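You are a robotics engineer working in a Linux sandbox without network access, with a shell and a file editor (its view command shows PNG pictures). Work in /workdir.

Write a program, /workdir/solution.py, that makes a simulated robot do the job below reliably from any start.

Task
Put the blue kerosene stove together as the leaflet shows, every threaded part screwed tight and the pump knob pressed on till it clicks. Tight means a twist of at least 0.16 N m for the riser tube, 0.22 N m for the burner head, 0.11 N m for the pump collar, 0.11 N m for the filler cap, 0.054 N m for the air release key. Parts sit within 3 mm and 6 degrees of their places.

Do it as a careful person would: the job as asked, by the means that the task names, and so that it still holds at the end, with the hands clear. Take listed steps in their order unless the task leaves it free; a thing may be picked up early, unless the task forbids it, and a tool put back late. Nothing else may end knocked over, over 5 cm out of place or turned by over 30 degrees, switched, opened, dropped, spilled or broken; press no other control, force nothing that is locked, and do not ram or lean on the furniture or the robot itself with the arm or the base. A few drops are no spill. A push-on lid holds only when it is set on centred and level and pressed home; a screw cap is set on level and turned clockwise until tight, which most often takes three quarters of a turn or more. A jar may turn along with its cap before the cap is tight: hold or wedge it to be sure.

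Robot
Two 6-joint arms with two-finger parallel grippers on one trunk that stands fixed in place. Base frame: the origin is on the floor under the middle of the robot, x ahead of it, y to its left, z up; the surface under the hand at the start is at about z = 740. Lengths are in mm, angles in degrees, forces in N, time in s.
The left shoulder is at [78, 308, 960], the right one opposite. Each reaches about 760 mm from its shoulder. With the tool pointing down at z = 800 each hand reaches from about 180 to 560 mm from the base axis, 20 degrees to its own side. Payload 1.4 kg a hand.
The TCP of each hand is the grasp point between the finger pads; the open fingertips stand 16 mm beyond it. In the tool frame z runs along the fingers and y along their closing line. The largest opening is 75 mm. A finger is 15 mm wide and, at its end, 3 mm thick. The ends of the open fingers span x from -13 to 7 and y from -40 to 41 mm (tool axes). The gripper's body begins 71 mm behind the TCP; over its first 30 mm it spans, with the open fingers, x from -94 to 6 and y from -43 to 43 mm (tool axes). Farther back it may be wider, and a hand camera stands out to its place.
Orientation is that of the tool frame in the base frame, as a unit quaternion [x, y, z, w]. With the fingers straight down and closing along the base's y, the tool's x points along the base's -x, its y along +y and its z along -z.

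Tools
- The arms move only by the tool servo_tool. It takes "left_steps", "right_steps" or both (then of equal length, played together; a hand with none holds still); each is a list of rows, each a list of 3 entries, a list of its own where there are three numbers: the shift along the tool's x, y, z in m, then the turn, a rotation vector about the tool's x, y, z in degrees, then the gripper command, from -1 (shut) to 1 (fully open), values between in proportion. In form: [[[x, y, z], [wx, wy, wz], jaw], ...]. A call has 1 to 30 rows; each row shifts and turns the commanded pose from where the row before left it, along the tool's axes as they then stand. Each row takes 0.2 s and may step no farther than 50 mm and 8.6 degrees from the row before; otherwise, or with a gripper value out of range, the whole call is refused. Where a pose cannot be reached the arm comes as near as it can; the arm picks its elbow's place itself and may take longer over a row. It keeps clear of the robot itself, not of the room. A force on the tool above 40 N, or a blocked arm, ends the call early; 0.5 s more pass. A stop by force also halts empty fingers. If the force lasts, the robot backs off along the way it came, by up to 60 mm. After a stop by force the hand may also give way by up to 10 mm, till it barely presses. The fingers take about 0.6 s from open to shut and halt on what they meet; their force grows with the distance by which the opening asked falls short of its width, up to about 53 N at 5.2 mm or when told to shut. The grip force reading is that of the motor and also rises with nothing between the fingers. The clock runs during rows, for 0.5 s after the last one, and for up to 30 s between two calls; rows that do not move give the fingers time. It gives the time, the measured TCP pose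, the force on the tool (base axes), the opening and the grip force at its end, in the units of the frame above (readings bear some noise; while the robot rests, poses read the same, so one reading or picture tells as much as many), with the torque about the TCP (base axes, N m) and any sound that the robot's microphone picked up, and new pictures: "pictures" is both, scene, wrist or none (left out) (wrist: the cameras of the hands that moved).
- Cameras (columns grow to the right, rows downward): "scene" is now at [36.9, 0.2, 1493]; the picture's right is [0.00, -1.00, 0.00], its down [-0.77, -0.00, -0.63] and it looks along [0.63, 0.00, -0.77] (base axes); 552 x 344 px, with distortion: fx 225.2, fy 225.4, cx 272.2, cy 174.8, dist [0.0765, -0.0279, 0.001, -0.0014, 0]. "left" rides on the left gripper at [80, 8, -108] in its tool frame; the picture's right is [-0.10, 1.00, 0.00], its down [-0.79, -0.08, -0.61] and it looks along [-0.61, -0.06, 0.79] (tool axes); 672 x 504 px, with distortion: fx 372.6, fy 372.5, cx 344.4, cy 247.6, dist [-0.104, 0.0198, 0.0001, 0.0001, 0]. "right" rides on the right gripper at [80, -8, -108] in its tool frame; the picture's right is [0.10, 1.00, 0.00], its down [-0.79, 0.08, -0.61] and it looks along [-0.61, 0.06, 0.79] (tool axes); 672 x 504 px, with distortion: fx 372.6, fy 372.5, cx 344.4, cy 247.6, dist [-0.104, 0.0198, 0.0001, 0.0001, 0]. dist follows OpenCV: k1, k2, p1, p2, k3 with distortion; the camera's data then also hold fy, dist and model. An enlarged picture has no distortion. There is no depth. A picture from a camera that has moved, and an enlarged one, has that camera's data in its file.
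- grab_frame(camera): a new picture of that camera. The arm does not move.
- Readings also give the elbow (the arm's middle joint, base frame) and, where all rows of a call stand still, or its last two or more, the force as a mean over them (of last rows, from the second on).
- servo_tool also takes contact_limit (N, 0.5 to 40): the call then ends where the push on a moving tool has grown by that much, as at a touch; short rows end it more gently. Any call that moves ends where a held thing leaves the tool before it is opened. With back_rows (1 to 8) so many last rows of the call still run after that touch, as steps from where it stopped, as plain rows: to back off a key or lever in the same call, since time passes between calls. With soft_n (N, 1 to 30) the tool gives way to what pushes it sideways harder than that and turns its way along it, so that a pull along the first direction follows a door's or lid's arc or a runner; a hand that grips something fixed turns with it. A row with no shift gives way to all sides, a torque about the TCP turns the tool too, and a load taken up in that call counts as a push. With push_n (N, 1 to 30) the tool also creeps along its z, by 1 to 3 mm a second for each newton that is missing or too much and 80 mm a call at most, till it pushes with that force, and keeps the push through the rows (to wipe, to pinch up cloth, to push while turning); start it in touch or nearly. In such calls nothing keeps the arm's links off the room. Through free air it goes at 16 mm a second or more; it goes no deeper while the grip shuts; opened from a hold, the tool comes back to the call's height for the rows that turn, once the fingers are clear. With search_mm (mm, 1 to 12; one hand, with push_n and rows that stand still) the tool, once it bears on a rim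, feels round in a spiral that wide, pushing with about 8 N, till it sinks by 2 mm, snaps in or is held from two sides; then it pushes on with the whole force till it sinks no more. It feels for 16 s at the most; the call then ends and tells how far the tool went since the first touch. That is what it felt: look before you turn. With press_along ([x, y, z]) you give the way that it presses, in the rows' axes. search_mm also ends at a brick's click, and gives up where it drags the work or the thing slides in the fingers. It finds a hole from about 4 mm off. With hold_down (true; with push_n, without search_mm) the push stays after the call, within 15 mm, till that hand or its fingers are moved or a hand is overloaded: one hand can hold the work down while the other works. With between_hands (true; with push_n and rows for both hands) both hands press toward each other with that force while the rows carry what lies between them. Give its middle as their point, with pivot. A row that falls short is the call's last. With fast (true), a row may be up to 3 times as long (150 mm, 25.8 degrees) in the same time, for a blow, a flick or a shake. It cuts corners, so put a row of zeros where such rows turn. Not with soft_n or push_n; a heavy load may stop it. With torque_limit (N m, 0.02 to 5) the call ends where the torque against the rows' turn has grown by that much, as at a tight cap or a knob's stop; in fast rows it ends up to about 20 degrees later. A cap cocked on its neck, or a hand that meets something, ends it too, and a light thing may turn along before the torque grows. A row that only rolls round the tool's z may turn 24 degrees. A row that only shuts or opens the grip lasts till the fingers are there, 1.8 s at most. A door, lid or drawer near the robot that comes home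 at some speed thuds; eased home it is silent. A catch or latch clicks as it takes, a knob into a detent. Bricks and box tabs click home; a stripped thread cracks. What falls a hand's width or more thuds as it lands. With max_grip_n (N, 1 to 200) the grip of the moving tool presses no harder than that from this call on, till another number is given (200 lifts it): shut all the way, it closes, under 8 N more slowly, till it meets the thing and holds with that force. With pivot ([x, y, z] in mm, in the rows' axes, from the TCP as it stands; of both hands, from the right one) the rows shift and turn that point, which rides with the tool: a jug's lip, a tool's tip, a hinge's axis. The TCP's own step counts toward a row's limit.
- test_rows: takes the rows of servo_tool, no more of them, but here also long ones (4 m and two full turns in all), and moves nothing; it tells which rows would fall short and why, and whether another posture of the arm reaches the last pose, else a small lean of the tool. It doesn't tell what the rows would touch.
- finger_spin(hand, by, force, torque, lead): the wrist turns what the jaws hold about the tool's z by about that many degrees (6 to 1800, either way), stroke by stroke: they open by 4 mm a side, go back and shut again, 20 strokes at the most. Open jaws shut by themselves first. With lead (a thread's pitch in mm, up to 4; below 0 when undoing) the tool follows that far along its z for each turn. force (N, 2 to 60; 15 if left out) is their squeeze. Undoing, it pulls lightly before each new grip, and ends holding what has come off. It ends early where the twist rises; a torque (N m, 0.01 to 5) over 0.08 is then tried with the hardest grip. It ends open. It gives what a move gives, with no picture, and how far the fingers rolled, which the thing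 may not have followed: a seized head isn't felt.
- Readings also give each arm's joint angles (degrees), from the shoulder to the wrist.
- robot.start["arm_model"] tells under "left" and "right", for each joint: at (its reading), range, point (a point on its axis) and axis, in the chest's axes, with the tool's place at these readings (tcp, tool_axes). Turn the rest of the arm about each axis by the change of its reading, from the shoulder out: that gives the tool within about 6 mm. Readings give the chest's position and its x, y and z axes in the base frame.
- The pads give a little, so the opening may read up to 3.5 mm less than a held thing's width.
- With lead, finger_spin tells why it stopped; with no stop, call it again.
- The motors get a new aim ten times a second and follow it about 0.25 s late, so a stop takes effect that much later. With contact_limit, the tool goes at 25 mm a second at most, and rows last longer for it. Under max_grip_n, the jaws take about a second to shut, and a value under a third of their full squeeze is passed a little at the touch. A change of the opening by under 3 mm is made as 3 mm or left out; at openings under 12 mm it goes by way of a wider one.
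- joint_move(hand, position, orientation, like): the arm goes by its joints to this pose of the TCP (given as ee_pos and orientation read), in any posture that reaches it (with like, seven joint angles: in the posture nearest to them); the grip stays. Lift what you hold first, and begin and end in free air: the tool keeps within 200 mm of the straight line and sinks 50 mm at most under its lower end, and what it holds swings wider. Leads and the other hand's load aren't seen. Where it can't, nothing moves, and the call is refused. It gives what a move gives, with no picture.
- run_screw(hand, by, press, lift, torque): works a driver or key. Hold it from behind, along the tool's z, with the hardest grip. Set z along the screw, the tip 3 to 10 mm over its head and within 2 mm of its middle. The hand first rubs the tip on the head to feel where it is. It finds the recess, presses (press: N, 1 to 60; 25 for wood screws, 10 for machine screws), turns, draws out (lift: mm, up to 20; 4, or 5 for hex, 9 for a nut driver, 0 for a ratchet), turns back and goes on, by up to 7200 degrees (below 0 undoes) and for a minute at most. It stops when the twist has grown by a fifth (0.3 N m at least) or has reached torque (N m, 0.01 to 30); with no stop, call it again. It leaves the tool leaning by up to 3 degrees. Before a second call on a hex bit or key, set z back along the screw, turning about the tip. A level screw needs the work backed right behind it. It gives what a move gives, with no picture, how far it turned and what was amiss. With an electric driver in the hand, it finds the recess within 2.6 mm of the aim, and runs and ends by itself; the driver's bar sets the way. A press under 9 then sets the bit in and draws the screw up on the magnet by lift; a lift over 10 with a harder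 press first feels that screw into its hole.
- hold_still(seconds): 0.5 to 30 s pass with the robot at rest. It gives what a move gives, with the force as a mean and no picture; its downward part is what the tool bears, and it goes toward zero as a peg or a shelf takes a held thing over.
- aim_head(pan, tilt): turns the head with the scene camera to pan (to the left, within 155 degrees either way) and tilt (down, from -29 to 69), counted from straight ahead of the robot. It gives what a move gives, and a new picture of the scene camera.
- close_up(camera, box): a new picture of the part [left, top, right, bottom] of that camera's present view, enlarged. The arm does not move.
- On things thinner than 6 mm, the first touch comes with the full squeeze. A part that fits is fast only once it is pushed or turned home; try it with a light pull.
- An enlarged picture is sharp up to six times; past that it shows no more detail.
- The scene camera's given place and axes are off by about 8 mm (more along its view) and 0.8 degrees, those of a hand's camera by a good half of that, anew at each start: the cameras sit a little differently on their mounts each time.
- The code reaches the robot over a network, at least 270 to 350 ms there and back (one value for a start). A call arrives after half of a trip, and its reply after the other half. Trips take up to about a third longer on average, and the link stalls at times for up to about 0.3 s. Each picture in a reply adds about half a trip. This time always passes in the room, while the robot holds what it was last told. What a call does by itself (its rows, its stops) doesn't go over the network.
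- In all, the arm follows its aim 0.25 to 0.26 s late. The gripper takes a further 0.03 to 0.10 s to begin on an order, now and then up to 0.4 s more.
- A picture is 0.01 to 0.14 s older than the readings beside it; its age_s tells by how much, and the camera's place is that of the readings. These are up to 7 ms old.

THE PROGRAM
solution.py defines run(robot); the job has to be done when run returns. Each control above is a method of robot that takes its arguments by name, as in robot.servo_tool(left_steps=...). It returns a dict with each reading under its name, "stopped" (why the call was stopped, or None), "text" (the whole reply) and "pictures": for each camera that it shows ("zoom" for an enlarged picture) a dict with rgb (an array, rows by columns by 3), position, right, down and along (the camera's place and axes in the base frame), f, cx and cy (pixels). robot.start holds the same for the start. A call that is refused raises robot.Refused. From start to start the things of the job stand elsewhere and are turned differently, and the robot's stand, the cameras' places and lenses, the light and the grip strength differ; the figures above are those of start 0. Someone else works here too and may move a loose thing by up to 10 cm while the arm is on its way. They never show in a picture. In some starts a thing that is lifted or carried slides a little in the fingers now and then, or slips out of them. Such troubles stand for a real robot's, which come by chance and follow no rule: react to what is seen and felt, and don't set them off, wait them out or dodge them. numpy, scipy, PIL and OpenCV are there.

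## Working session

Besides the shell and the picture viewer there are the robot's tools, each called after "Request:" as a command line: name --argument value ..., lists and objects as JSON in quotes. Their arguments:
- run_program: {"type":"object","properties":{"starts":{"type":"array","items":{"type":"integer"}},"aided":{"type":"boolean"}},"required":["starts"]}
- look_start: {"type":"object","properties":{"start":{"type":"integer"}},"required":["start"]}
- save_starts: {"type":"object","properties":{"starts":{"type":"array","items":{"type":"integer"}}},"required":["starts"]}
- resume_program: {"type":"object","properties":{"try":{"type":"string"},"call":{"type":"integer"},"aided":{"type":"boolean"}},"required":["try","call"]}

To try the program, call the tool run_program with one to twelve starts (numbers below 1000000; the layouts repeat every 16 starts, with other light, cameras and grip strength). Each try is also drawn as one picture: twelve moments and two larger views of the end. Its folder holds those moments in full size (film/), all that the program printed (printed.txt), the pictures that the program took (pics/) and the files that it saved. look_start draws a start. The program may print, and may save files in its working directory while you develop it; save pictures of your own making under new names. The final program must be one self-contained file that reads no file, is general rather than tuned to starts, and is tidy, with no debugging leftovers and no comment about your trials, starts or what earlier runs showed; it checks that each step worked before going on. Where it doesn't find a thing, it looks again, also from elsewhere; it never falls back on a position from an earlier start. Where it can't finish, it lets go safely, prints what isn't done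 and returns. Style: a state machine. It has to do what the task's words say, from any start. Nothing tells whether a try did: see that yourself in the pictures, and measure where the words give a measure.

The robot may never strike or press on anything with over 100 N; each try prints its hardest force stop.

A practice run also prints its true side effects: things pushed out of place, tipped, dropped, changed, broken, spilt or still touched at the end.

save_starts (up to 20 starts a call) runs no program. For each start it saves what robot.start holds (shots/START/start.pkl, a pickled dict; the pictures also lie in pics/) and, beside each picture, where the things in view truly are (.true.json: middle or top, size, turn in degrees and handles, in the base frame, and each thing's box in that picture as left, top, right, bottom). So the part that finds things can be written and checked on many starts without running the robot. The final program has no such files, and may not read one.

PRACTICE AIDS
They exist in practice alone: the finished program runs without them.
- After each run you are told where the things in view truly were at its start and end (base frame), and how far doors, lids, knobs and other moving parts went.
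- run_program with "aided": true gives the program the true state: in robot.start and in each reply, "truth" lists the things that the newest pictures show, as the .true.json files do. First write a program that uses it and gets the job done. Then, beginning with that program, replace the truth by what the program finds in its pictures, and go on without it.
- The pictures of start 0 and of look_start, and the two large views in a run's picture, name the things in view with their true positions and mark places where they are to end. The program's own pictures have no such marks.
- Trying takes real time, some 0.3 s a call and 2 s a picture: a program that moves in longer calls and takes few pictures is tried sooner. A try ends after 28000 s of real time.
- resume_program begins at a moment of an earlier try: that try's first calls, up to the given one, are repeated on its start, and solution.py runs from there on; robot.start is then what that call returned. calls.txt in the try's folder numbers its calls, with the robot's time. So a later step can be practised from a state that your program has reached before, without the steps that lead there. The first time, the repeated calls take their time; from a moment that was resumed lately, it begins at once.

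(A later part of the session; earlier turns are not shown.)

```bash
cd /workdir && cat src/g_bench.py src/i_plans.py
```

```text
from f_belief import *


# ---------------------------------------------------------------------------
# The things on the table
# ---------------------------------------------------------------------------

FIRM_KINDS = (RISER, CUP, HEAD, FILLER_CAP, COLLAR)
HEAD_AIMS = ((0, 56), (-25, 50), (25, 50), (0, 66), (0, 42))
TRUNK = np.array([(0, y, 1500, 148) for y in (-50, 0, 50)], float)
TILES = [vec(x, y, TABLE + 20) for y in (-290, 340) for x in (380, 650)]


class Trouble(Exception):
    """A step did not work out."""


def zoomed(robot, camera, lens, at, magnify):
    half = vec(lens.width, lens.height) / magnify / 2
    middle = np.clip(lens.project(at), half, vec(lens.width, lens.height) - half)
    box = [int(round(edge)) for edge in np.r_[middle - half, middle + half]]
    return View(robot.close_up(camera=camera, box=box)['pictures']['zoom'])


class Tank(Thing):
    """The tank's place (x, y, yaw) is among the unknowns of the belief."""

    def __init__(self, belief, frame):
        super().__init__(TANK, frame)
        self.belief = belief
        self.loosen(15, 4, frame)

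    def loosen(self, shift, turning, frame=None):
        frame = self.frame if frame is None else frame
        self.unknowns = self.belief.add([*frame[:2, 3], yaw_of(frame)], [shift, shift, turning])

    @property
    def frame(self):
        return standing(self.belief.values[self.unknowns])


class Bench:
    """The things on the table, as far as they are known."""

    def __init__(self, robot):
        self.robot, self.belief = robot, Belief()
        self.tank = self.rack = None
        self.parts = [Thing(kind, np.eye(4), known=False) for kind in LOOSE_KINDS]
        self.scene_error = np.zeros(3)

    @property
    def things(self):
        return [thing for thing in (self.tank, self.rack, *self.parts) if thing and thing.known]

    @property
    def loose(self):
        return [part for part in self.parts if part.known and part.carrier is None]

    @property
    def missing(self):
        return [part for part in self.parts if not part.known]

    def load_of(self, carrier):
        return [part for part in self.parts if part.carrier is carrier]

    def posts(self, without=()):
        return np.vstack([TRUNK] + [thing.posts for thing in self.things if thing not in without])

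    def bodies(self, without=()):
        return [(thing.kind.shapes, thing.frame) for thing in self.things if thing not in without]

    def overview(self, aim):
        view = View(self.robot.aim_head(pan=aim[0], tilt=aim[1])['pictures']['scene'])
        view.frame = shifted(view.told, -self.scene_error)
        DEV.view(view, self)  # dev
        return view

    def tile(self, wide, middle, across=720):
        magnify = wide.width * norm(middle - wide.eye) / (wide.focal[0] * across)
        view = zoomed(self.robot, 'scene', wide, middle, min(magnify, 6))
        view.frame = shifted(view.told, -self.scene_error)
        DEV.view(view, self)  # dev
        return view

    def find_tank(self, wide):
        for match in Search(wide, []).candidates([TANK])[:1]:
            view = self.tile(wide, match.middle, 520)
            fit = fit_body([view], TANK.shapes, match.frame, [10, 10, 0.1, 0.01, 0.01, 4], 18, TABLE)
            if match.quality > 0.3 and fit.support > 0.45:
                self.tank = Tank(self.belief, fit.frame)
        return bool(self.tank)

    def find_rack(self, views):
        """Look for the rack with what stands in it."""
        rack, load = self.rack, self.load_of(self.rack) if self.rack else []
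        kind = loaded_rack([part.local for part in load if part.kind is LEG] if rack else RACK_LEGS)
        searches = [Search(view, view.gripper + self.bodies([rack, *load, *self.loose])) for view in views]
        matches = ranked(match for search in searches for match in search.candidates([kind], rack and rack.place, 220))
        if not matches or matches[0].quality < GOOD_MATCH:
            return False
        if not rack:
            self.rack = Thing(RACK, matches[0].frame)
            self.parts += [Thing(LEG, local, self.rack) for local in RACK_LEGS] + [Thing(PLUNGER, RACK_PLUNGER, self.rack)]
        self.rack.set(matches[0].frame)
        return True

    def survey(self, aim, parts):
        """Search the whole table for these parts with the head's camera, and for the tank and the rack if need be."""
        wide = self.overview(aim)
        if self.tank or self.find_tank(wide):
            views = [self.tile(wide, middle) for middle in TILES]
            if not self.rack:
                self.find_rack(views)
            self.discover(views, parts)

    def discover(self, views, parts):
        """Search views from one place for these parts, wherever they may be."""
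        searches = [Search(view, view.gripper + self.bodies(self.loose), any(part.fallen for part in parts)) for view in views]
        self.adopt([(part, distinct(match for search in searches for match in search.candidates(part.ways)))
                    for part in parts], views[0].eye)

    def adopt(self, offers, eye):
        """Give the parts the best of the matches on offer; returns those that have got one."""
        others = [(part.middle, part.kind.radius) for part in self.loose if part not in dict(offers)]
        chosen = share_out(offers, eye, others)[1]
        DEV.say('adopt', [(p.kind.name[-6:], m[0].kind.angle if m else 0, round(float(m[0].quality), 2) if m else 0, round(norm(chosen[p].place - p.place)) if p in chosen else None) for p, m in offers])  # dev
        for part, match in chosen.items():
            part.set(match.frame, match.kind)
        return list(chosen)

    def realign(self, before):
        """Carry the head camera's findings along with the tank, which it had seen at before."""
        error = before[:3, 3] - self.tank.place
        self.scene_error += error
        for thing in (self.rack, *self.loose):
            thing.set(shifted(thing.frame, -error))

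    def refresh(self, view, wanted=None):
        """Bring the places of the loose parts in a hand's view up to date; returns those that it shows."""
        on_tank = bool(wanted) and (wanted.fallen or wanted.place[2] > TABLE + 1)
        search, offers = Search(view, view.gripper + self.bodies(self.loose), on_tank), []
        for part in self.loose:
            shows = search.shows(part) and norm(part.place - view.eye) < 480
            if shows or part is wanted:
                matches = [search.closest(part.kind, part.place, 22, yaw_of(part.frame))] if shows else []
                if not shows or matches[0].quality < 0.75:
                    matches += [Match(match.kind, match.frame, match.quality - 0.05)
                                for match in search.candidates(part.ways, part.place)]
                offers.append((part, distinct(matches)))
        return self.adopt(offers, view.eye)

    def recognise(self, view, part):
        """Tell from close by in which way a part that has fallen rests."""
        search, others = Search(view, view.gripper + self.bodies(self.loose), True), view.gripper + self.bodies([part])
        matches = [search.closest(way, part.place, 0.6 * way.reach) for way in part.ways]
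        matches += [search.closest(match.kind, match.place, 6, yaw_of(match.frame) + 180)
                    for match in matches if match.kind.period == 360]
        fits = {match: fit_body([view], match.kind.shapes, match.frame, [3, 3, 1, 2, 2, 5], 3, TABLE, others)
                for match in matches if match.quality > ranked(matches)[0].quality - 0.25}
        most = max(max(fit.evidence for fit in fits.values()), 1)
        best = max(fits, key=lambda match: match.quality + 0.3 * fits[match].evidence / most + 0.02 * (not match.kind.angle))
        DEV.say('recognise', part.kind.name, best.kind.angle, [(m.kind.angle, round(yaw_of(m.frame)), m.quality, f.clarity, round(f.evidence)) for m, f in fits.items()], DEV.truth(part.kind.name, apply(inverse(self.tank.frame), part.place)[:2]))  # dev
        part.set(standing([*best.place[:2], yaw_of(fits[best].frame)], part.place[2]), best.kind)
        part.fallen = False

    def align(self, view, part):
        """Turn a part with flats or lugs to where its edges show best."""
        kind, others = part.kind, view.gripper + self.bodies([part])
        frame = fit_body([view], kind.shapes, part.frame, [5, 5, 2, 1, 1, 5], 6, TABLE, others).frame

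        def clarity(yaw):
            edges = Edges(view, kind.shapes, frame @ flat_pose((0, 0, 0), yaw), others, TABLE, 3, 3)
            return edges.targets(np.zeros(len(edges.pixels)), 2.0)[1].mean() if len(edges.pixels) else 0
        yaw = max(kind.period * (np.arange(30) / 30 - 0.5), key=clarity)
        DEV.say('align', kind.name, yaw)  # dev
        part.set(standing([*part.place[:2], yaw_of(frame) + yaw], part.place[2]))

    def sight(self, thing, views, shift=4.0, turning=5.0):
        """Fit a thing that stands still in views from one place, and learn from it about the arm."""
        view, middle, floor = views[0], pose(thing.kind.middle), thing.place[2]
        frozen, camera = view.frame, view.place
        load = [part for part in self.load_of(thing) if part.kind in ((LEG,) if thing is self.rack else FIRM_KINDS)]
        shapes = thing.kind.shapes + [Moved(shape, part.local) for part in load for shape in part.kind.shapes]
        unknowns = thing.unknowns if thing is self.tank else self.belief.add(
            [*thing.place[:2], yaw_of(thing.frame)], [50, 50, 20 if thing.kind.period else 0.01])

        def predict(values):
            return frozen @ inverse(camera(values)) @ standing(values[unknowns], floor) @ middle
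        index = np.r_[view.unknowns, unknowns]
        guess = predict(self.belief.values)
        if thing is self.tank:
            doubt = self.belief.doubt(predict, index)
            reach = max(2.5 * math.sqrt(np.trace(doubt[:3, :3])), 5)
        else:
            doubt = self.belief.doubt(predict, view.unknowns)
            doubt += np.diag(vec(shift, shift, 0, 0, 0, turning * bool(thing.kind.period)) ** 2)
            reach = 1.5 * shift
        others = view.gripper + self.bodies([thing, *load])
        fit = fit_body(views, shapes, guess @ inverse(middle), 4 * doubt, reach, TABLE, others, guess[:3, 3])
        if fit.support < 0.8 and thing in (self.tank, self.rack):
            bolder = fit_body(views, shapes, guess @ inverse(middle), 36 * doubt, 3 * reach, TABLE, others, guess[:3, 3])
            fit = bolder if bolder.support > fit.support + 0.1 else fit
        DEV.say('sight', thing.kind.name, round(reach, 1), twist_between(guess, fit.frame @ middle), round(fit.support, 2), fit.count)  # dev
        if fit.support > 0.5:
            self.belief.observe(predict, index, fit.frame @ middle, fit.information)
            if thing is not self.tank:
                thing.set(standing(self.belief.values[unknowns], floor))
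            return fit

    def sight_tank(self, views):
        """Fit the tank, searching the first view for it if it is not where it was."""
        fit = self.sight(self.tank, views)
        if not fit:
            matches = Search(views[0], views[0].gripper).candidates([TANK], self.tank.place, 300)
            if matches and matches[0].quality > 0.45:
                self.tank.loosen(10, 4, matches[0].frame)
                fit = self.sight(self.tank, views)
        return fit
from h_hand import *


# ---------------------------------------------------------------------------
# Choosing grasps, free spots and the tank's way
# ---------------------------------------------------------------------------

PITCHES = (0, 10, 20, 28, 35, 42, 47, 51)
TURNING_PITCHES = range(-36, 49, 12)
HOVER = 18.0
NO_POSTS = np.zeros((0, 4))


class Grasp:
    """A way to hold a thing: local is the tool's pose in the thing's frame, grip the upright part's in the tool's."""

    def __init__(self, hand, thing, hold, width, pitch, room=26):
        self.hand, self.thing, self.width, self.pitch = hand, thing, width, pitch
        self.local, self.rest = hold @ pose(rotation=tool_axes(0, pitch)) @ pose(-PINCH), thing.kind.rest
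        self.grip = inverse(self.local) @ self.rest
        self.carrier, self.origin = thing.carrier, thing.local
        self.jaw = min(width + room, OPEN)
        self.back = 38.0 if thing.kind is LEG else max(50.0, thing.kind.height - hold[2, 3] + 32)

    @property
    def tool(self):
        return self.thing.frame @ self.local

    def before(self, distance):
        return self.tool @ pose(-distance * UP)

    @property
    def lifted(self):
        return shifted(self.tool, (37 if self.carrier.kind is RACK else 42) * UP) if self.carrier else self.before(self.back)


def grasps(hand, thing, pitches=PITCHES, without=None):
    """The ways in which the hand can take the thing from where it rests, the most natural first."""
    posts, found = hand.bench.posts([thing, without]), []
    posts = posts[posts[:, 2] > thing.place[2] + 0.5]
    for (hold, width), pitch in product(thing.kind.holds, pitches):
        for room in (26, 12):
            grasp = Grasp(hand, thing, hold, width, pitch, room)
            stops = (grasp.tool, grasp.before(grasp.back / 2), grasp.before(grasp.back), grasp.lifted)
            if not all(hand.reaches(tool, 1) for tool in stops):
                break
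            gap = min(hand.gap(tool, hand.outline(grasp.jaw), posts) for tool in stops)
            if gap > 3:
                roll = hand.joints_for(grasp.tool)[5]
                found.append((abs(pitch) + 0.15 * abs(roll) + 3 * (max(14 - gap, 0) + 26 - room), grasp))
                break
    return [grasp for _, grasp in sorted(found, key=lambda pair: pair[0])]


def nearest_first(hands, point):
    return sorted(hands, key=lambda hand: norm(point - hand.base))


class Seat:
    """A part's place in the tank's frame.

    The part meets its mate entry above there and is free of everything at clear; from drop it falls home by itself.
    It goes in best when tipped by tip and set down short by run_up. A peg goes into its mate, others go over theirs.
    A threaded part takes about turns degrees, with a squeeze at which the fingers slip once it is tight.
    """

    def __init__(self, kind, local, entry, tip, run_up, peg=False, turns=0, squeeze=0.0, clear=0.0, drop=4.5):
        self.kind, self.local, self.entry, self.tip, self.run_up, self.peg = kind, local, entry, tip, run_up, peg
        self.turns, self.squeeze, self.threaded = turns, squeeze, turns > 0
        self.clear, self.drop = max(clear, entry), drop
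        self.yaws = (0,) if kind is LEG else range(0, 360, 90 if kind is RING else 15)
        self.pitches = (0,) if self.threaded else PITCHES if kind in (LEG, RING, PLUNGER) else PITCHES[:2]


def placings(hand, frame, yaws, grip, width, heights, without):
    """Poses of a held part at frame, turned by one of yaws, that the hand can bring it to from heights above."""
    posts, outline, found = hand.bench.posts(without), hand.outline(width + 10), []
    for yaw in yaws:
        goal = frame @ flat_pose((0, 0, 0), yaw)
        tools = [shifted(goal, height * UP) @ inverse(grip) for height in heights]
        if all(hand.reaches(tool, 1) for tool in tools):
            gap = hand.gap(tools[0], outline, posts)
            if gap > -1:
                found.append((goal, hand.joints_for(tools[0])[5], gap))
    return found


def stroke_range(options):
    """Of the placings of a threaded part, the longest run of neighbouring rolls."""
    runs = []
    for option in sorted((option for option in options if option[2] > 4), key=lambda option: option[1]):
        if not runs or option[1] - runs[-1][-1][1] > 24:
            runs.append([])
        runs[-1].append(option)
    return max(runs, key=len, default=[])


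def seatings(hand, part, seat, grip, width):
    """Poses in which the hand can bring a part to its seat, the best first."""
    frame = hand.bench.tank.frame @ seat.local
    options = placings(hand, frame, seat.yaws, grip, width, (0 if seat.threaded else 4, seat.entry - 3), [part])
    across = np.cross(UP, toward(heading(hand.base - frame[:3, 3])))

    def hovers(goal):
        tools = [nudged(goal, np.r_[0, 0, seat.clear + HOVER, tip * across]) @ inverse(grip) for tip in (0, seat.tip)]
        return any(hand.reaches(tool, 1) for tool in tools)
    if seat.threaded:
        run = [goal for goal, _, _ in stroke_range(options)]
        return run if len(run) > max(part.kind.period, 75) / 15 and hovers(run[len(run) // 2]) else []
    options.sort(key=lambda option: 0.1 * abs(option[1]) - min(option[2], 12))
    return [goal for goal, _, gap in options if hovers(goal) and (gap > 5 or seat.kind is not LEG)]


def is_firm(grasp):
    """The key can be carried by the ends of its wing, but not turned so."""
    return grasp.thing.kind is not KEY or grasp.width < 10


def is_handy(hand, part, without=None):
    """Whether the part stands upright where the hand can take it firmly from straight above."""
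    return not part.kind.angle and any(map(is_firm, grasps(hand, part, (0,), without)))


def grasp_for_seat(hands, part, seat, pitches=None):
    """A grasp in which a hand can take an upright part straight to its seat, or None."""
    for hand in nearest_first(hands, part.place) if part.kind is seat.kind else ():
        useless = set()
        for grasp in filter(is_firm, grasps(hand, part, pitches or seat.pitches)):
            sort = (grasp.pitch, round(yaw_of(grasp.local)) if part.kind is LEG else 0)
            if sort not in useless and seatings(hand, part, seat, grasp.grip, grasp.width):
                return grasp
            useless.add(sort)


def free_spots(taker, part, keep_off=NO_POSTS):
    """Places on the table where the taker could pick the part up from straight above, the best first."""
    posts, found = np.vstack([taker.bench.posts([part]), keep_off]), []
    size = part.kind.reach if part.kind.angle else part.kind.radius
    for x, y in product(range(245, 520, 15), range(-555, 600, 15)):
        spot = vec(x, y, TABLE)
        if 250 < norm((spot - taker.base)[:2]) < 455 and x - size > 225:
            gap = gap_between(np.r_[spot, size][None], posts)
            if gap > 30:
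                found.append((0.1 * norm(spot - part.place) - min(gap, 75), spot))
    return [spot for _, spot in sorted(found, key=lambda pair: pair[0])]


def landings(grasp, spot, attitude):
    """The poses in which the part can be set down at a spot, in this attitude but at any yaw; the best first.

    A part that lies is best laid across the arm's way, where the hand can lean toward either of its ends.
    """
    hand, outward = grasp.hand, unit((spot - grasp.hand.base) * (1, 1, 0))
    options = placings(hand, pose(spot), range(0, 360, 20), grasp.grip @ inverse(attitude), grasp.width + 10, (0, 40),
                       [grasp.thing])
    options.sort(key=lambda option: abs(option[1]) + 300 * ((option[0] @ attitude)[:3, 2] @ outward) ** 2)
    return [goal @ attitude for goal, _, gap in options if gap > 6]


def relay_plan(hands, part, taker, keep_off):
    """A grasp and a pose on the table that bring the part within the taker's easy reach, or None."""
    spots = free_spots(taker, part, keep_off)
    for hand, pitch in product(nearest_first(hands, part.place), PITCHES):
        within = [spot for spot in spots if 240 + 3 * pitch < norm((spot - hand.base)[:2]) < 465 + 4.2 * pitch]
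        for grasp, spot in product(grasps(hand, part, (pitch,))[:2] if within else (), within[:24:3]):
            for goal in landings(grasp, spot, grasp.rest)[:1]:
                if part.kind.angle or is_handy(taker, Thing(part.kind, goal), part):
                    return grasp, goal


def turning_plan(hands, part, keep_off):
    """A grasp and a pose on the table from which a toppled part falls into a more upright way of resting, or None."""
    kind, options = part.kind, []
    for hand in hands if kind.angle and kind.upright not in LONG_KINDS else ():
        for grasp in grasps(hand, part, TURNING_PITCHES):
            for pitch in range(-48, 61, 6):
                attitude = kind.upright.grounded(tool_axes(0, pitch) @ grasp.grip[:3, :3])
                tool = shifted(attitude, TABLE * UP) @ inverse(grasp.grip)
                if lean_of(attitude) < max(17, kind.angle - 73) and hand.gap(tool, hand.outline(OPEN), NO_POSTS) > 7:
                    options.append((lean_of(attitude) + 0.1 * (abs(grasp.pitch) + abs(pitch)), grasp, attitude))
    spots = {hand: free_spots(hand, part, keep_off)[:40:5] for hand in hands}
    for _, grasp, attitude in sorted(options, key=lambda option: option[0])[:12]:
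        for spot in spots[grasp.hand]:
            for goal in landings(grasp, spot, attitude)[:1]:
                return grasp, goal


def swing(grasp, pitch):
    """The grips that a long part, taken where it lay, goes through as the hand swings round it to this pitch."""
    angle = pitch - heading(-grasp.grip[[2, 0], 2])
    turned = nudged(grasp.grip, vec(0, 0, 0, 0, angle, 0), PINCH)
    slide = PINCH - apply(turned, grasp.thing.kind.upright.holds[-1][0][:3, 3])
    return [nudged(grasp.grip, part * np.r_[slide, 0, angle, 0], PINCH) for part in np.linspace(0, 1, int(abs(angle) / 5) + 2)]


def raising_plan(hands, part, seat):
    """For a long part that lies: a grasp, a pose to stand it in, and the swing to a grip fit for its seat; or None."""
    for hand in nearest_first(hands, part.place) if part.kind.angle and seat.kind in LONG_KINDS else ():
        spots = free_spots(hand, Thing(seat.kind, part.frame))[:120:6]
        for grasp, pitch in product(grasps(hand, part, TURNING_PITCHES), PITCHES):
            grips = swing(grasp, pitch)
            for spot in spots if seatings(hand, part, seat, grips[-1], grasp.width) else ():
                for goal in landings(grasp, spot, np.eye(4)):
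                    if all(hand.reaches(goal @ inverse(grip), 2) for grip in grips):
                        return grasp, goal, grips


def rake_plan(hand, part):
    """Tool poses for a stroke of the shut fingers that draws a far part nearer, or None."""
    outward, depth = unit((part.place - hand.base) * (1, 1, 0)), min(12, part.kind.height - 4)
    posts, outline = hand.bench.posts([part]), hand.outline(0)
    for beyond, pitch, roll in product(np.arange(part.kind.radius + 12, -5, -4), (40, 50, 56, 59, 62), (0, 90, -90)):
        tip = part.place + beyond * outward + (part.kind.height - depth) * UP
        hook = pose(tip, tool_axes(heading(outward), pitch, roll)) @ pose(-15.5 * UP)
        stroke = [shifted(hook, -back * outward + height * UP) for back, height in ((5, depth + 16), (0, 0), (45, 0), (90, 0))]
        if all(hand.reaches(tool) and hand.gap(tool, outline, posts) > 0 for tool in stroke):
            return stroke


WORK_PLACES = [(322, 40, -90), (324, 28, -90), (324, 50, -90), (326, 38, -98), (332, 16, -96), (347, 18, -80)]
BASE_POSTS = TANK.posts[:4]


def drawback(place, hand, seat):
    """What speaks against a work place: that the hand could not bring a leg to this seat there, or only just."""
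    bench, tank, cost = hand.bench, hand.bench.tank, 8 * WORK_PLACES.index(place)
    bench.tank = Thing(TANK, standing(place))
    for hand.reserve, penalty in ((4, 70), (0, 200)):
        cost += penalty * (not any(grasp_for_seat([hand], part, seat) for part in bench.load_of(bench.rack)))
    bench.tank = tank
    return cost


class Haul:
    """A way for the tank to a work place, bowed to the side by bow."""

    def __init__(self, start, place, bow):
        self.start, self.place, self.bow = start @ pose(TANK.middle), place, bow
        self.twist = twist_between(self.start, standing(place) @ pose(TANK.middle))
        self.length = norm(self.twist[:3]) + abs(bow) + 2 * abs(self.twist[5])
        self.frames = [self.at(part) for part in np.linspace(0, 1, 9)]
        self.swept = np.vstack([np.c_[apply(frame, BASE_POSTS[:, :3]), BASE_POSTS[:, 3]] for frame in self.frames])
        self.grips, self.righting = {}, {}

    def at(self, part):
        aside = vec(0, self.bow * math.sin(math.pi * part), 0)
        return shifted(nudged(self.start, self.twist * part), aside) @ pose(-TANK.middle)

    def gap_to(self, thing):
        return gap_between(np.c_[self.swept[:, :2], np.full(len(self.swept), TABLE), self.swept[:, 3]], thing.posts)

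    def choose_grip(self, hand, holds, pitches, posts, righting):
        """The most upright grip that the hand can keep all the way; righting, it ends upright."""
        outline = hand.outline(45)
        for pitch in pitches:
            for hold in holds:
                local = hold @ pose(rotation=tool_axes(0, pitch)) @ pose(-PINCH)
                self.grips[hand], self.righting[hand] = local, pitch * righting
                tools = [self.tool(hand, local, part) for part in np.linspace(0, 1, 9)]
                tools.append(tools[0] @ pose(-45 * UP))
                if all(hand.reaches(tool, 2) and hand.gap(tool, outline, posts) > 16 for tool in tools):
                    return True
        return False

    def tool(self, hand, grip, part):
        return self.at(part) @ grip @ nudged(np.eye(4), vec(0, 0, 0, 0, part * self.righting[hand], 0), PINCH)


def haul_plan(bench, left, right, drawbacks):
    """The way to a work place that disturbs the least, with the loose parts that stand in it, or None."""
    posts = np.vstack([TRUNK] + [thing.posts for thing in (bench.rack, *bench.load_of(bench.rack))])
    options = []
    for place, cost in drawbacks.items():
        for bow in (0, 18, 36, -18, -36, -70, -105):
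            haul = Haul(bench.tank.frame, place, bow)
            room = haul.gap_to(bench.rack)
            in_way = [part for part in bench.loose if haul.gap_to(part) < 20]
            if room > 12:
                options.append((cost + 30 * len(in_way) + 0.1 * abs(bow) + 3 * max(32 - room, 0), haul, in_way))
    natural = heading(apply(bench.tank.frame, BARREL) - right.base) - yaw_of(bench.tank.frame)
    barrel = [flat_pose(BARREL - 7 * UP, natural + yaw) for yaw in (0, -15, 15)]
    socket = [SOCKETS[1] @ flat_pose(-12 * UP, 270)]
    for _, haul, in_way in sorted(options, key=lambda option: option[0]):
        if (haul.choose_grip(left, socket, (0, 15, 25, 35, 45, 55), posts, True)
                and haul.choose_grip(right, barrel, (35, 45, 55), posts, False)):
            return haul, in_way
```

```bash
cd /workdir && cat src/j_skills.py
```

```text
from i_plans import *


# ---------------------------------------------------------------------------
# Taking, putting down and hauling
# ---------------------------------------------------------------------------

def sight_rack(bench, view):
    return bench.sight(bench.rack, [view], 6) or bench.find_rack([view]) and bench.sight(bench.rack, [view])


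def sight_before_grasp(grasp):
    """Go before the part and look at it; False if it has moved so far that the grasp must be chosen anew."""
    hand, part, planned = grasp.hand, grasp.thing, grasp.tool
    bench = hand.bench
    hand.travel(grasp.before(grasp.back), grasp.jaw)
    view = hand.look()
    if part.carrier is bench.rack:
        found = sight_rack(bench, view)
    else:
        found = part in bench.refresh(view, part)
        if found and part.kind in (RING, KEY):
            bench.align(view, part)
        found = found and bench.sight(part, [view])
    if not found:
        if part.carrier is None:
            part.lose()
        raise Trouble(f'the {part.kind.name} is not where it was')
    change = twist_between(planned, grasp.tool)
    DEV.say('before', hand.side, part.kind.name, grasp.pitch, hand.joints[5], change)  # dev
    return norm(change[:3]) < 20 and norm(change[3:]) < 15 and hand.reaches(grasp.tool)


def has_hold(hand, width):
    return max(width - 4.5, 2) < hand.width < width + 2.5


def check_hold(hand, width):
    if not has_hold(hand, width):
        raise Trouble(f'the fingers stand at {hand.width} mm instead of {width}')


def take(grasp, error=np.eye(4), lift=True):
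    """Close in on a part and grip it; error carries the grasp from where it is believed to where it is tried."""
    hand, part, goal = grasp.hand, grasp.thing, error @ grasp.tool
    rise = grasp.lifted[:3, 3] - grasp.tool[:3, 3]
    hand.follow(hand.line(goal @ pose((14 - grasp.back) * UP), 8))
    hand.place_at(goal, PINCH, 2.0, 10)
    hand.shut()
    DEV.say('shut', hand.width, hand.miss(goal, PINCH), DEV.truth(part.kind.name, apply(inverse(hand.bench.tank.frame), part.place)[:2]))  # dev
    if not has_hold(hand, grasp.width):
        part.doubt()
        raise Trouble(f'the fingers have missed the {part.kind.name}')
    slip = twist_between(pose(PINCH), inverse(hand.frame) @ goal @ pose(PINCH)) * vec(1, 0, 1, 0, 1, 0)
    part.kind, part.local, part.carrier, part.fallen = part.kind.upright, nudged(grasp.grip, slip, PINCH), hand, False
    if lift:
        hand.go(shifted(hand.frame, rise), step=12)
        check_hold(hand, grasp.width)


def withdraw(hand, distance=50.0):
    """Back away from what stands between the open fingers."""
    ways = (shifted(hand.frame, distance * UP), hand.frame @ pose(-distance * UP))
    hand.go(next((tool for tool in ways if hand.reaches(tool)), ways[-1]), step=14)


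def lower_onto(hand, frame):
    """Bring the held part to this pose on the table, and press it down lightly."""
    above, near, below = (shifted(frame, height * UP) @ inverse(hand.held.local) for height in (35, 8, -2))
    hand.travel(above)
    hand.press(hand.line(near, 12) + hand.line(below, 4, start=near), 1.0)


def put_down(grasp, frame):
    hand, part = grasp.hand, grasp.thing
    lower_onto(hand, frame)
    part.lay(part.frame)
    hand.let_go(grasp.width + 20)
    withdraw(hand, grasp.back - 5)
    DEV.say('put', part.kind.name, round(lean_of(frame)), part.place, DEV.truth(part.kind.name, apply(inverse(hand.bench.tank.frame), part.place)[:2]))  # dev


def set_aside(grasp):
    """Put a held part down wherever there is room; it is to be looked at again."""
    for spot in free_spots(grasp.hand, grasp.thing)[:60:3]:
        for goal in landings(grasp, spot, grasp.rest)[:1]:
            put_down(grasp, goal)
            grasp.thing.fallen = True
            return
    raise Trouble(f'there is no room for the {grasp.thing.kind.name}')


def stand_up(grasp, frame, grips):
    """Stand a long part on the table, and swing the hand up over it while the fingers hold it only loosely."""
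    hand, part = grasp.hand, grasp.thing
    lower_onto(hand, frame)
    hand.shut(max_grip_n=4)
    hand.bear([hand.joints_for(frame @ inverse(grip)) for grip in grips], -1.5 * UP, PINCH)
    hand.shut(max_grip_n=200)
    check_hold(hand, grasp.width)
    part.local = shifted(grips[-1], (inverse(hand.frame) @ frame - grips[-1])[2, 3] * UP)
    grasp.grip, grasp.rest = part.local, np.eye(4)
    DEV.say('stood', twist_between(grips[-1], inverse(hand.frame) @ frame), DEV.truth(part.kind.name, apply(inverse(hand.bench.tank.frame), part.place)[:2]))  # dev
    hand.go(shifted(hand.frame, 25 * UP), step=12)


def rake(hand, stroke):
    hand.travel(stroke[0], 0)
    hand.go(stroke[1], step=6)
    hand.follow(hand.line(stroke[-1], 6, start=stroke[1]))
    hand.go(shifted(hand.frame, 40 * UP), 30)


def play_together(orders_of, jaw=None):
    counts = np.max([hand.row_counts(orders) for hand, orders in orders_of.items()], 0)
    return play_rows({hand: hand.rows(orders, jaw, counts) for hand, orders in orders_of.items()})


def grip_tank(bench, haul):
    list(haul.grips)[1].park()
    for hand, local in haul.grips.items():
        hand.travel(bench.tank.frame @ local @ pose(-45 * UP), 45)
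        tank = hand.locate_tank([hand.look()])
        if norm(bench.tank.place - haul.at(0)[:3, 3]) > 15:
            raise Trouble('the tank is not where it was')
        hand.place_at(tank @ local, PINCH, 2.5, 12)
    play_together({hand: [hand.order] * 2 for hand in haul.grips}, 0)
    DEV.say('tank grips', [hand.width for hand in haul.grips])  # dev
    for hand, width in zip(haul.grips, (16.7, 22)):
        check_hold(hand, width)


def drag_tank(bench, haul):
    """Slide the tank along its way with both hands, each pulling as hard as it must to keep up.

    The right hand, high up on the drum, lifts as it pulls, so that the tank does not tip.
    """
    grips = {hand: inverse(haul.at(0)) @ hand.frame for hand in haul.grips}
    forces = {hand: vec(0, 0, 1 if hand.sign > 0 else 5) for hand in grips}

    def tool(hand, part):
        return shifted(haul.tool(hand, grips[hand], part), 2 * UP)
    done = 0.0
    for step in range(24):
        misses = {hand: hand.miss(tool(hand, done), PINCH) for hand in grips}
        worst = max(norm(miss) for miss in misses.values())
        if min(hand.width for hand in grips) < 8 or done == 1 and (worst < 8 or step > 16):
            break
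        ahead = min(1, done + np.clip(60 - 2 * worst, 0, min(48, 12 + 12 * step)) / haul.length)
        orders = {}
        for hand, force in forces.items():
            force += 0.7 * hand.force_for(misses[hand])
            force[:2] *= min(1, (8 if hand.sign > 0 else 12) / (norm(force[:2]) + 1e-9))
            force[2] = np.clip(force[2], -2 if hand.sign > 0 else 0.8 * norm(force[:2]), 14)
            path = [hand.joints_for(tool(hand, part)) for part in np.linspace(done, ahead, 5)[1:]]
            orders[hand] = [joints + hand.sag + hand.load_for(joints, force) for joints in path]
        going = play_together(orders)
        DEV.say('drag', float(ahead), list(forces.values()), list(misses.values()), DEV.truth('tank'))  # dev
        if not going:
            break
        done = ahead
    play_together({hand: np.linspace(hand.order, hand.joints_for(shifted(hand.frame, -2 * UP)) + hand.sag, 5)[1:]
                   for hand in grips})
    held = [hand.frame @ inverse(haul.tool(hand, grip, done)) @ haul.at(done) for hand, grip in grips.items() if hand.width > 8]
    bench.tank.loosen(10, 4, held[0] if held else None)


def release_tank(left, right):
    play_together({hand: [hand.joints + hand.sag] * 3 for hand in (left, right)}, 50)
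    withdraw(left, 60)
    left.park()
    withdraw(right, 60)
```

```bash
cd /workdir && cat src/k_fitting.py
```

```text
from j_skills import *


# ---------------------------------------------------------------------------
# Fitting a held part to the stove
# ---------------------------------------------------------------------------

SEARCH_PATTERN = [(0, 0), (0, 1.3), (0, -1.3), (0, 0), (-1.2, 2.4), (-1.2, -2.4), (1.2, 0)]
SIGHT_BIAS = 1.1
THREAD_PITCH, THREAD_LENGTH = 1.0, 3.5
SPARE_TURNS = 1100
# Twists at the wrist (N m): the most that a free part and the arm's friction take in long and in short strokes,
# and what proves a part tight at once.
STROKE_TWIST, STEP_TWIST, SURE_TWIST = 0.5, 0.4, 0.72
COLLAR_DEPTH, ROD_PLAY = 12.0, 9.0
ROLL_STIFFNESS = STIFFNESS[5] / 1000


class Fitting:
    """The work of one hand on one part at its seat; goal is where the part has to go, as last measured.

    A part is set down tipped and a little short of its mate, so that its low edge dips in; a shove then takes it
    to where that edge catches, and there it is stood upright.
    """

    def __init__(self, grasp, seat, engaged=None, turned=0.0):
        self.hand, self.part, self.width, self.seat = grasp.hand, grasp.thing, grasp.width, seat
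        self.bench, self.name = self.hand.bench, seat.kind.name
        self.grip = self.taken = self.part.local
        goals = seatings(self.hand, self.part, seat, self.grip, self.width)
        if not goals:
            raise Trouble(f'the seat of the {self.name} is out of reach')
        self.goal = goals[len(goals) // 2 if seat.threaded else 0]
        step = seat.kind.period or 15
        span = min(15 * (len(goals) - 1), 210) // step * step
        first = -15 * (len(goals) // 2 - (len(goals) - 1 - span // 15) // 2)
        if engaged is not None:
            first += wrap(yaw_of(engaged) - yaw_of(self.goal))
            self.goal = flat_pose(engaged[:3, 3], yaw_of(engaged))
        self.sweep, self.lag = (first, first + span), 0 * UP
        self.turned, self.reached = turned, 0.0
        self.secure = not seat.threaded and seat.kind is not KNOB
        self.push = 1.2 if seat.kind in LONG_KINDS else 2.5
        self.choose_tip()

    def choose_tip(self):
        """Settle which edge of the part is the low one, and by how much it is tipped."""
        hand, seat = self.hand, self.seat
        inward = heading(hand.base - self.goal[:3, 3])
        if seat.kind is LEG:
            inward -= wrap(inward - yaw_of(self.goal) - 45, 90)
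        posts, outline = self.bench.posts([self.part]), hand.outline(self.width)
        for self.tip, side in ((seat.tip, 0), (seat.tip, 180), (0.6 * seat.tip, 0), (0.6 * seat.tip, 180), (0, 0)):
            self.low = toward(inward + side)
            tools = [self.tool(seat.entry + height, tip=self.tip) for height in (-4, 0, HOVER)]
            if all(hand.reaches(tool, 1) for tool in tools) and hand.gap(tools[1], outline, posts) > 4:
                break
        self.way = self.low if seat.peg else -self.low
        DEV.say('tip', self.tip, side, self.low, hand.joints_for(tools[1]), self.sweep)  # dev

    def tool(self, height, turned=0.0, aside=0 * UP, tip=0.0):
        """The tool's pose with the part at a height above its seat."""
        frame = shifted(self.goal @ flat_pose(height * UP, -turned), aside)
        return nudged(frame, np.r_[0, 0, 0, tip * np.cross(UP, self.low)]) @ inverse(self.grip)

    @property
    def foot(self):
        return apply(self.hand.frame, self.grip[:3, 3])

    @property
    def offset(self):
        """Where the part's foot is, counted from its seat."""
        return self.foot - self.goal[:3, 3]

    @property
    def astray(self):
        return norm(self.offset[:2]) > 6.5

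    @property
    def over_seat(self):
        """Whether the part, let go where it is, may well come to rest on its mate."""
        return norm(self.offset[:2]) < 30 and (self.seat.kind is not PLUNGER or self.offset[2] < self.seat.entry - 4)

    @property
    def angle(self):
        """How far the hand has turned clockwise from the goal."""
        middle = sum(self.sweep) / 2
        return middle + wrap(yaw_of(self.goal) - yaw_of(self.hand.frame @ self.grip) - middle)

    @property
    def twist(self):
        return (self.hand.order - self.hand.joints)[5] * ROLL_STIFFNESS

    def note(self, word):  # dev
        DEV.say(word, self.offset, lean_of(self.hand.frame @ self.grip), self.hand.width, DEV.truth(self.name, self.seat.local[:2, 3]))  # dev

    def hover_pose(self, height, tip):
        """Pegs wait beside their holes, against whose darkness their ends would not show."""
        across = unit(np.cross(UP, self.tool(height)[:3, 0]))
        places = [self.tool(height + HOVER, aside=side * 20 * self.seat.peg * across, tip=tip) for side in (1, -1, 0)]
        outline, posts = self.hand.outline(self.width, self.part.kind, self.grip), self.bench.posts([self.part])
        return next((tool for tool in places if self.hand.reaches(tool) and self.hand.gap(tool, outline, posts) > 9),
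                    places[-1])

    def rising(self, height):
        """The tool's pose straight above where it is, with the part no lower than height."""
        return shifted(self.hand.frame, max(height - self.offset[2], 0) * UP)

    def measure(self):
        """Find the part and the tank in the same pictures."""
        hand, tank = self.hand, self.bench.tank
        check_hold(hand, self.width)
        wide, near = hand.look(), hand.look(self.part.place + 5 * UP, 1.8 if self.part.kind.reach > 45 else 2.2)
        if not hand.inspect([wide, near], self.taken):
            raise Trouble(f'the {self.name} does not show in the fingers')
        self.grip, yaw = self.part.local, yaw_of(self.goal) - yaw_of(tank.frame)
        seat = hand.locate_tank([wide, near]) @ flat_pose(self.seat.local[:3, 3], yaw)
        self.goal = shifted(seat, SIGHT_BIAS * unit((self.foot - apply(hand.frame @ inverse(wide.tool), wide.eye)) * (1, 1, 0)))
        self.note('measured')  # dev

    def lift_for(self, joints, height):
        """The shoulder's turn that lifts the part by height."""
        return math.degrees(height / -joint_twists(self.hand.base, joints, self.foot)[0][1, 2])

    def poise(self, height, aside, tip):
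        """Aim the part from above, so that the shoulder alone can set it down; returns the joints for that."""
        hand, target = self.hand, self.goal[:3, 3] + aside + height * UP
        joints, lifted = hand.joints_for(self.tool(height, 0, aside, tip)), self.rising(height + 10)
        above = joints - SHOULDER_ONLY * self.lift_for(joints, 10)
        hand.follow(hand.line(lifted, 6) + hand.line(hand.tool_for(above), 8, 3, lifted)[:-1] + [above])
        for tolerance in (0.12, 0.17, 0.22, 0.3):
            above = hand.fine_joints(self.grip[:3, 3], target)
            above[1] = above[1] - self.lift_for(above, 9) if self.offset[2] < height + 4.5 else hand.joints[1]
            hand.point_wrist(above)
            joints = hand.fine_joints(self.grip[:3, 3], target)
            DEV.say('  wrist', (joints - hand.joints)[3:5], self.offset[2] - height)  # dev
            if norm((joints - hand.joints) * WRIST_ONLY) < tolerance and self.offset[2] > height + 2:
                break
        return joints

    def shove(self, way_to_go):
        """Urge the part along its way, harder and harder; False if it slides on instead of catching."""
        hand, start, wag = self.hand, self.offset, 0.2 * self.push * np.cross(UP, self.way)
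        rest = hand.order - hand.way * hand.friction * WRIST_ONLY
        for force in self.push * vec(0.4, 0.8, 1.25, 1.75):
            hand.urge(rest, [force * self.way + side * wag for side in (1, -1, 1, -1, 0)], self.grip[:3, 3])
            moved = self.offset - start
            DEV.say('  shove', force, moved @ self.way, moved @ np.cross(UP, self.way), moved[2], DEV.truth(self.name, self.seat.local[:2, 3]))  # dev
            if moved @ self.way > way_to_go + 8:
                return False
            if moved[2] < -2.5:
                break
        return True

    def settle(self):
        """Take the shove off, and wag the part under a firm downward push so that it centres itself."""
        hand, foot, wag = self.hand, self.grip[:3, 3], 0.4 * self.push * np.cross(UP, self.way)
        rest = hand.joints + hand.sag + hand.friction * SHOULDER_ONLY + hand.load_for(hand.joints, -1.6 * self.push * UP, foot)
        hand.urge(rest, [share * wag for share in (0, 1, -1, 0.6, -0.6, 0.3, 0)], foot)
        hand.way = 1.0 * SHOULDER_ONLY
        self.note(' settled')  # dev

    def work_down(self, upright, twists, bias=0 * UP):
        """Take the part through poses about an upright one, bearing down on it all the while, and let it sink."""
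        frames = [nudged(upright, twist) for twist in twists] + [shifted(upright, -depth * UP) for depth in (0, 2, 4)]
        path = [self.hand.joints_for(frame @ inverse(self.grip), self.hand.play) for frame in frames]
        self.hand.bear(path, bias - 1.4 * self.push * UP, self.grip[:3, 3])

    def stand_upright(self, foot):
        upright = flat_pose(foot, yaw_of(self.goal))
        twist = twist_between(upright, self.hand.frame @ self.grip)
        shares = np.linspace(1, 0, int(max(norm(twist[:3]) / 2.5, norm(twist[3:]) / 1.7)) + 2)[1:-1]
        self.work_down(upright, [share * twist for share in shares], 0.15 * self.push * self.way)
        self.note(' upright')  # dev

    def wobble(self):
        leans = [np.r_[0, 0, 0, 2.2 * toward(angle)] for angle in range(0, 450, 45)]
        self.work_down(flat_pose(self.foot, yaw_of(self.goal)), leans)
        self.note(' wobbled')  # dev

    def try_entry(self, height, aside, tip):
        """One try at getting the part into its mate; True if it has gone in.

        Above the entry the mate is the plunger's rod, which goes along with a shove and has to be brought back.
        """
        seat, on_rod = self.seat, height > self.seat.entry
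        self.hand.land(self.poise(height, aside - seat.run_up * bool(tip) * self.way, tip), self.push, self.grip[:3, 3])
        self.note(' landed')  # dev
        landed = self.offset[2]
        if landed > height - (5.5 if tip else 2.5):
            if not tip or not self.shove(seat.run_up + ROD_PLAY * on_rod):
                return False
            self.settle()
        if seat.threaded and not on_rod:
            deepest, inside = height - 8.5, max(landed - 2.2, height - 3.3)
        else:
            deepest, inside = -10, height - 0.55 * min(height, 10)
        self.stand_upright(self.foot - on_rod * self.offset * (1, 1, 0))
        if self.offset[2] > inside and not self.astray:
            self.wobble()
        entered = deepest < self.offset[2] < inside and not self.astray
        DEV.hook('verdict', self, entered)  # dev
        return entered and (seat.kind is not KNOB or self.press_home())

    def enter(self, height, tip):
        """Find the way in at the height where the part meets its mate."""
        for count, (along, across) in enumerate(SEARCH_PATTERN):
            if count == 3:
                self.hand.go(self.rising(height + 12), step=6)
                self.hand.go(self.hover_pose(height + 12 * (height > self.seat.entry), tip), step=10)
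                self.measure()
            check_hold(self.hand, self.width)
            DEV.say('try', count)  # dev
            if self.try_entry(height, along * self.way + across * np.cross(UP, self.way), tip):
                self.goal = shifted(self.goal, self.offset * (1, 1, 0))
                return
        self.hand.go(self.rising(self.seat.clear + HOVER), step=8)
        raise Trouble(f'the {self.name} does not go in')

    def sink(self, end, force):
        """Lower the part along its mate; stops where it no longer follows."""
        start = self.offset[2]
        for height in np.linspace(start, end, int(max(start - end, 0) / 14) + 2)[1:]:
            self.hand.press(self.hand.line(self.tool(height), 3.5, 2), force)
            self.note(f' lower {height:.0f} {force}')  # dev
            if self.offset[2] > height + 3:
                self.wobble()
            if self.offset[2] > height + 6:
                break

    def slide_down(self, end, enough, force):
        self.sink(end, force)
        if self.offset[2] > enough or self.astray:
            self.hand.go(self.rising(self.seat.clear + HOVER), step=8)
            raise Trouble(f'the {self.name} does not slide down')

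    def insert(self):
        """Bring the part from the air into its mate: to its seat, or to the start of its thread."""
        seat = self.seat
        self.hand.travel(self.hover_pose(seat.clear, self.tip))
        self.measure()
        DEV.hook('trials', self)  # dev
        if seat.kind is COLLAR:
            self.enter(seat.clear - COLLAR_DEPTH, self.tip)
            self.slide_down(seat.entry + 12, seat.entry + 18, 0)
            self.measure()
        self.enter(seat.entry, self.tip)
        if not seat.threaded and seat.kind is not KNOB:
            self.slide_down(0, seat.drop, 1.5)

    def press_home(self):
        """Press down, harder and harder, till the part snaps in."""
        hand = self.hand
        joints, rest, hand.sounds = hand.joints, hand.order, ''
        for force in range(6, 43, 6):
            going = hand.send(hand.rows([rest + hand.load_for(joints, (less - force) * UP) for less in (4.5, 3, 1.5, 0)]))
            self.note(f' press {force:.0f} {hand.reply[hand.side + "_wrist_force"]}')  # dev
            self.secure = 'snap' in hand.sounds or 'click' in hand.sounds
            if self.secure or not going or norm(self.offset[:2]) > 7 + 0.2 * force:
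                break
        hand.send(hand.rows(np.linspace(hand.order, hand.joints + hand.sag, 6)[1:]))
        self.note(' eased')  # dev
        return self.secure

    def arc(self, height, start, end, lag=0 * UP):
        """Joints for a turn about the part, slowing down at its end so that the arm does not swing past."""
        steps = np.r_[0, np.ones(int(abs(end - start) / 21)), 0.6, 0.3, 0.1]
        angles = start + (end - start) * np.cumsum(steps) / steps.sum()
        return [self.hand.joints_for(self.tool(height, angle) @ pose(-lag)) for angle in angles]

    def regrip_rows(self, height):
        """Rows that open the hand, take it back as far as its sweep and the part's flats allow, and shut it."""
        hand, step = self.hand, self.part.kind.period or 1
        self.reached -= max((self.reached - self.sweep[0] + 1) // step, 0) * step
        back = hand.orders(self.arc(height, self.angle, self.reached, self.lag)[1:])
        rows = hand.rows([hand.joints + hand.sag]) + hand.rows([hand.order], min(2 * self.part.kind.radius + 16, OPEN))
        return rows + hand.rows(back + back[-1:], fast=True) + hand.rows([hand.order], 0)

    def check_grip(self):
        if self.hand.width < max(self.width - 4.5, 2):
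            raise Trouble(f'the fingers have lost the {self.name}')

    def stroke(self, height, most):
        """Turn the part on with a light grip, a new one if the sweep is used up; True if it went freely."""
        hand, again = self.hand, self.reached > self.sweep[1] - 20
        rows = self.regrip_rows(height) if again else []
        start, self.reached = self.reached, min(self.sweep[1], self.reached + most)
        forth = self.arc(height, start, self.reached)
        orders = [order + hand.load_for(order, -UP) for order in hand.orders(forth[1:], forth[0])]
        going = hand.send(rows + hand.rows(orders, fast=True), fast=True, max_grip_n=self.seat.squeeze)
        self.reached = self.reached if going else self.angle
        self.turned += max(self.reached - start, 10)
        self.note(f' stroke {self.turned:.0f} h {height:.1f} tw {self.twist:.2f} lag {self.lag.round(1)}')  # dev
        self.check_grip()
        free = going and self.twist < STROKE_TWIST and hand.width < self.width + 1.2
        if free and again:
            miss = twist_between(np.eye(4), inverse(self.tool(height, self.reached)) @ hand.frame)[:3]
            self.lag = np.clip(self.lag + 0.6 * miss * (1, 0, 1), -5, 5)
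        return free

    def stands_twist(self, height):
        """Turn the part on in short steps with the hardest grip; True once it stands far more twist than it needs."""
        hand, resisted = self.hand, 0
        hand.send(self.regrip_rows(height), fast=True, max_grip_n=200)
        self.check_grip()
        for count in range(30):
            start, late = self.angle, self.turned - self.seat.turns
            goal = self.tool(height, start + (7 if late < 80 else 14))
            going = hand.send(hand.rows(hand.orders([hand.joints_for(goal)]) * 2))
            self.reached, self.turned = self.angle, self.turned + max(self.angle - start, 3)
            self.note(f' twist {self.twist:.2f} at {self.turned:.0f}')  # dev
            resisted = resisted + 1 if self.twist > STEP_TWIST else 0
            if not going or self.twist > SURE_TWIST or resisted >= (2 if late > 25 else 4):
                return True
            if not resisted and (self.reached > self.sweep[1] - 14 or count and late < -40):
                break
        return False

    def screw(self):
        """Turn the part down its thread, in long strokes till it is nearly home and then in short ones.

        The key's wing forces the fingers apart once it is tight; they must not slide past its corners.
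        """
        def sunk():
            return min(self.turned / 360 * THREAD_PITCH, THREAD_LENGTH)
        top, free = self.offset[2] + sunk(), not self.turned
        self.hand_over()
        while not self.secure:
            left = self.seat.turns - 10 - self.turned
            if left < -SPARE_TURNS:
                raise Trouble(f'the {self.name} does not get tight')
            if self.seat.kind is KEY:
                self.stroke(top - sunk(), 62)
                self.secure = self.hand.width > self.width + 1.2
            elif free and left > 15:
                free = self.stroke(top - sunk(), left)
            else:
                self.secure, free = self.stands_twist(top - sunk()), True

    def hand_over(self):
        """From now on the part counts as a piece of the stove."""
        if self.part.carrier is self.hand:
            yaw = yaw_of(self.hand.frame @ self.grip) - yaw_of(self.bench.tank.frame)
            self.part.local, self.part.carrier = flat_pose(self.seat.local[:3, 3], yaw), self.bench.tank

    def release(self):
        hand, part = self.hand, self.part
        self.hand_over()
        if self.seat.threaded:
            part.local = flat_pose(part.local[:3, 3], yaw_of(hand.frame @ self.grip) - yaw_of(self.bench.tank.frame))
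        room = 9 if part.kind is INNER_CAP else 14
        hand.let_go(max(self.width, 2 * part.kind.radius * self.seat.threaded) + room)
        withdraw(hand, 45)
        hand.send(hand.rows([hand.order] * 2, OPEN), max_grip_n=200)


def seen_on_stove(hand, part):
    """The part's pose in the tank's frame as the hand's camera shows it, or None."""
    bench, kind = hand.bench, part.kind
    wide, near = hand.look(), hand.look(part.middle, 1.5 if kind.reach > 45 else 2.2)
    tank = bench.sight_tank([wide, near])
    if not tank:
        return None
    drift = tank.frame @ inverse(bench.tank.frame)
    others = wide.gripper + [(shapes, drift @ frame) for shapes, frame in bench.bodies([part])]
    fits = []
    yaws = {RISER: (20, -20), KEY: (30, -30, 60, -60, 90)}.get(kind, ())
    lean = 0.7 if kind is LEG else 2
    for height, yaw in [(0, 0)] + [(0, yaw) for yaw in yaws] + [(8, 0)]:
        guess = tank.frame @ part.local @ flat_pose(height * UP, yaw)
        fits.append(fit_body([wide, near], kind.shapes, guess, [1, 1, 3, lean, lean, 12], 6, TABLE, others))
        DEV.say('SITS', kind.name, twist_between(part.local, inverse(tank.frame) @ fits[-1].frame), fits[-1].support, fits[-1].count, DEV.truth(kind.name, part.local[:2, 3]))  # dev
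        if fits[-1].support > 0.75:
            break
    fit = max(fits, key=lambda fit: fit.support + 0.1 * (fit is fits[0]))
    return inverse(tank.frame) @ fit.frame if fit.support > 0.55 else None
```

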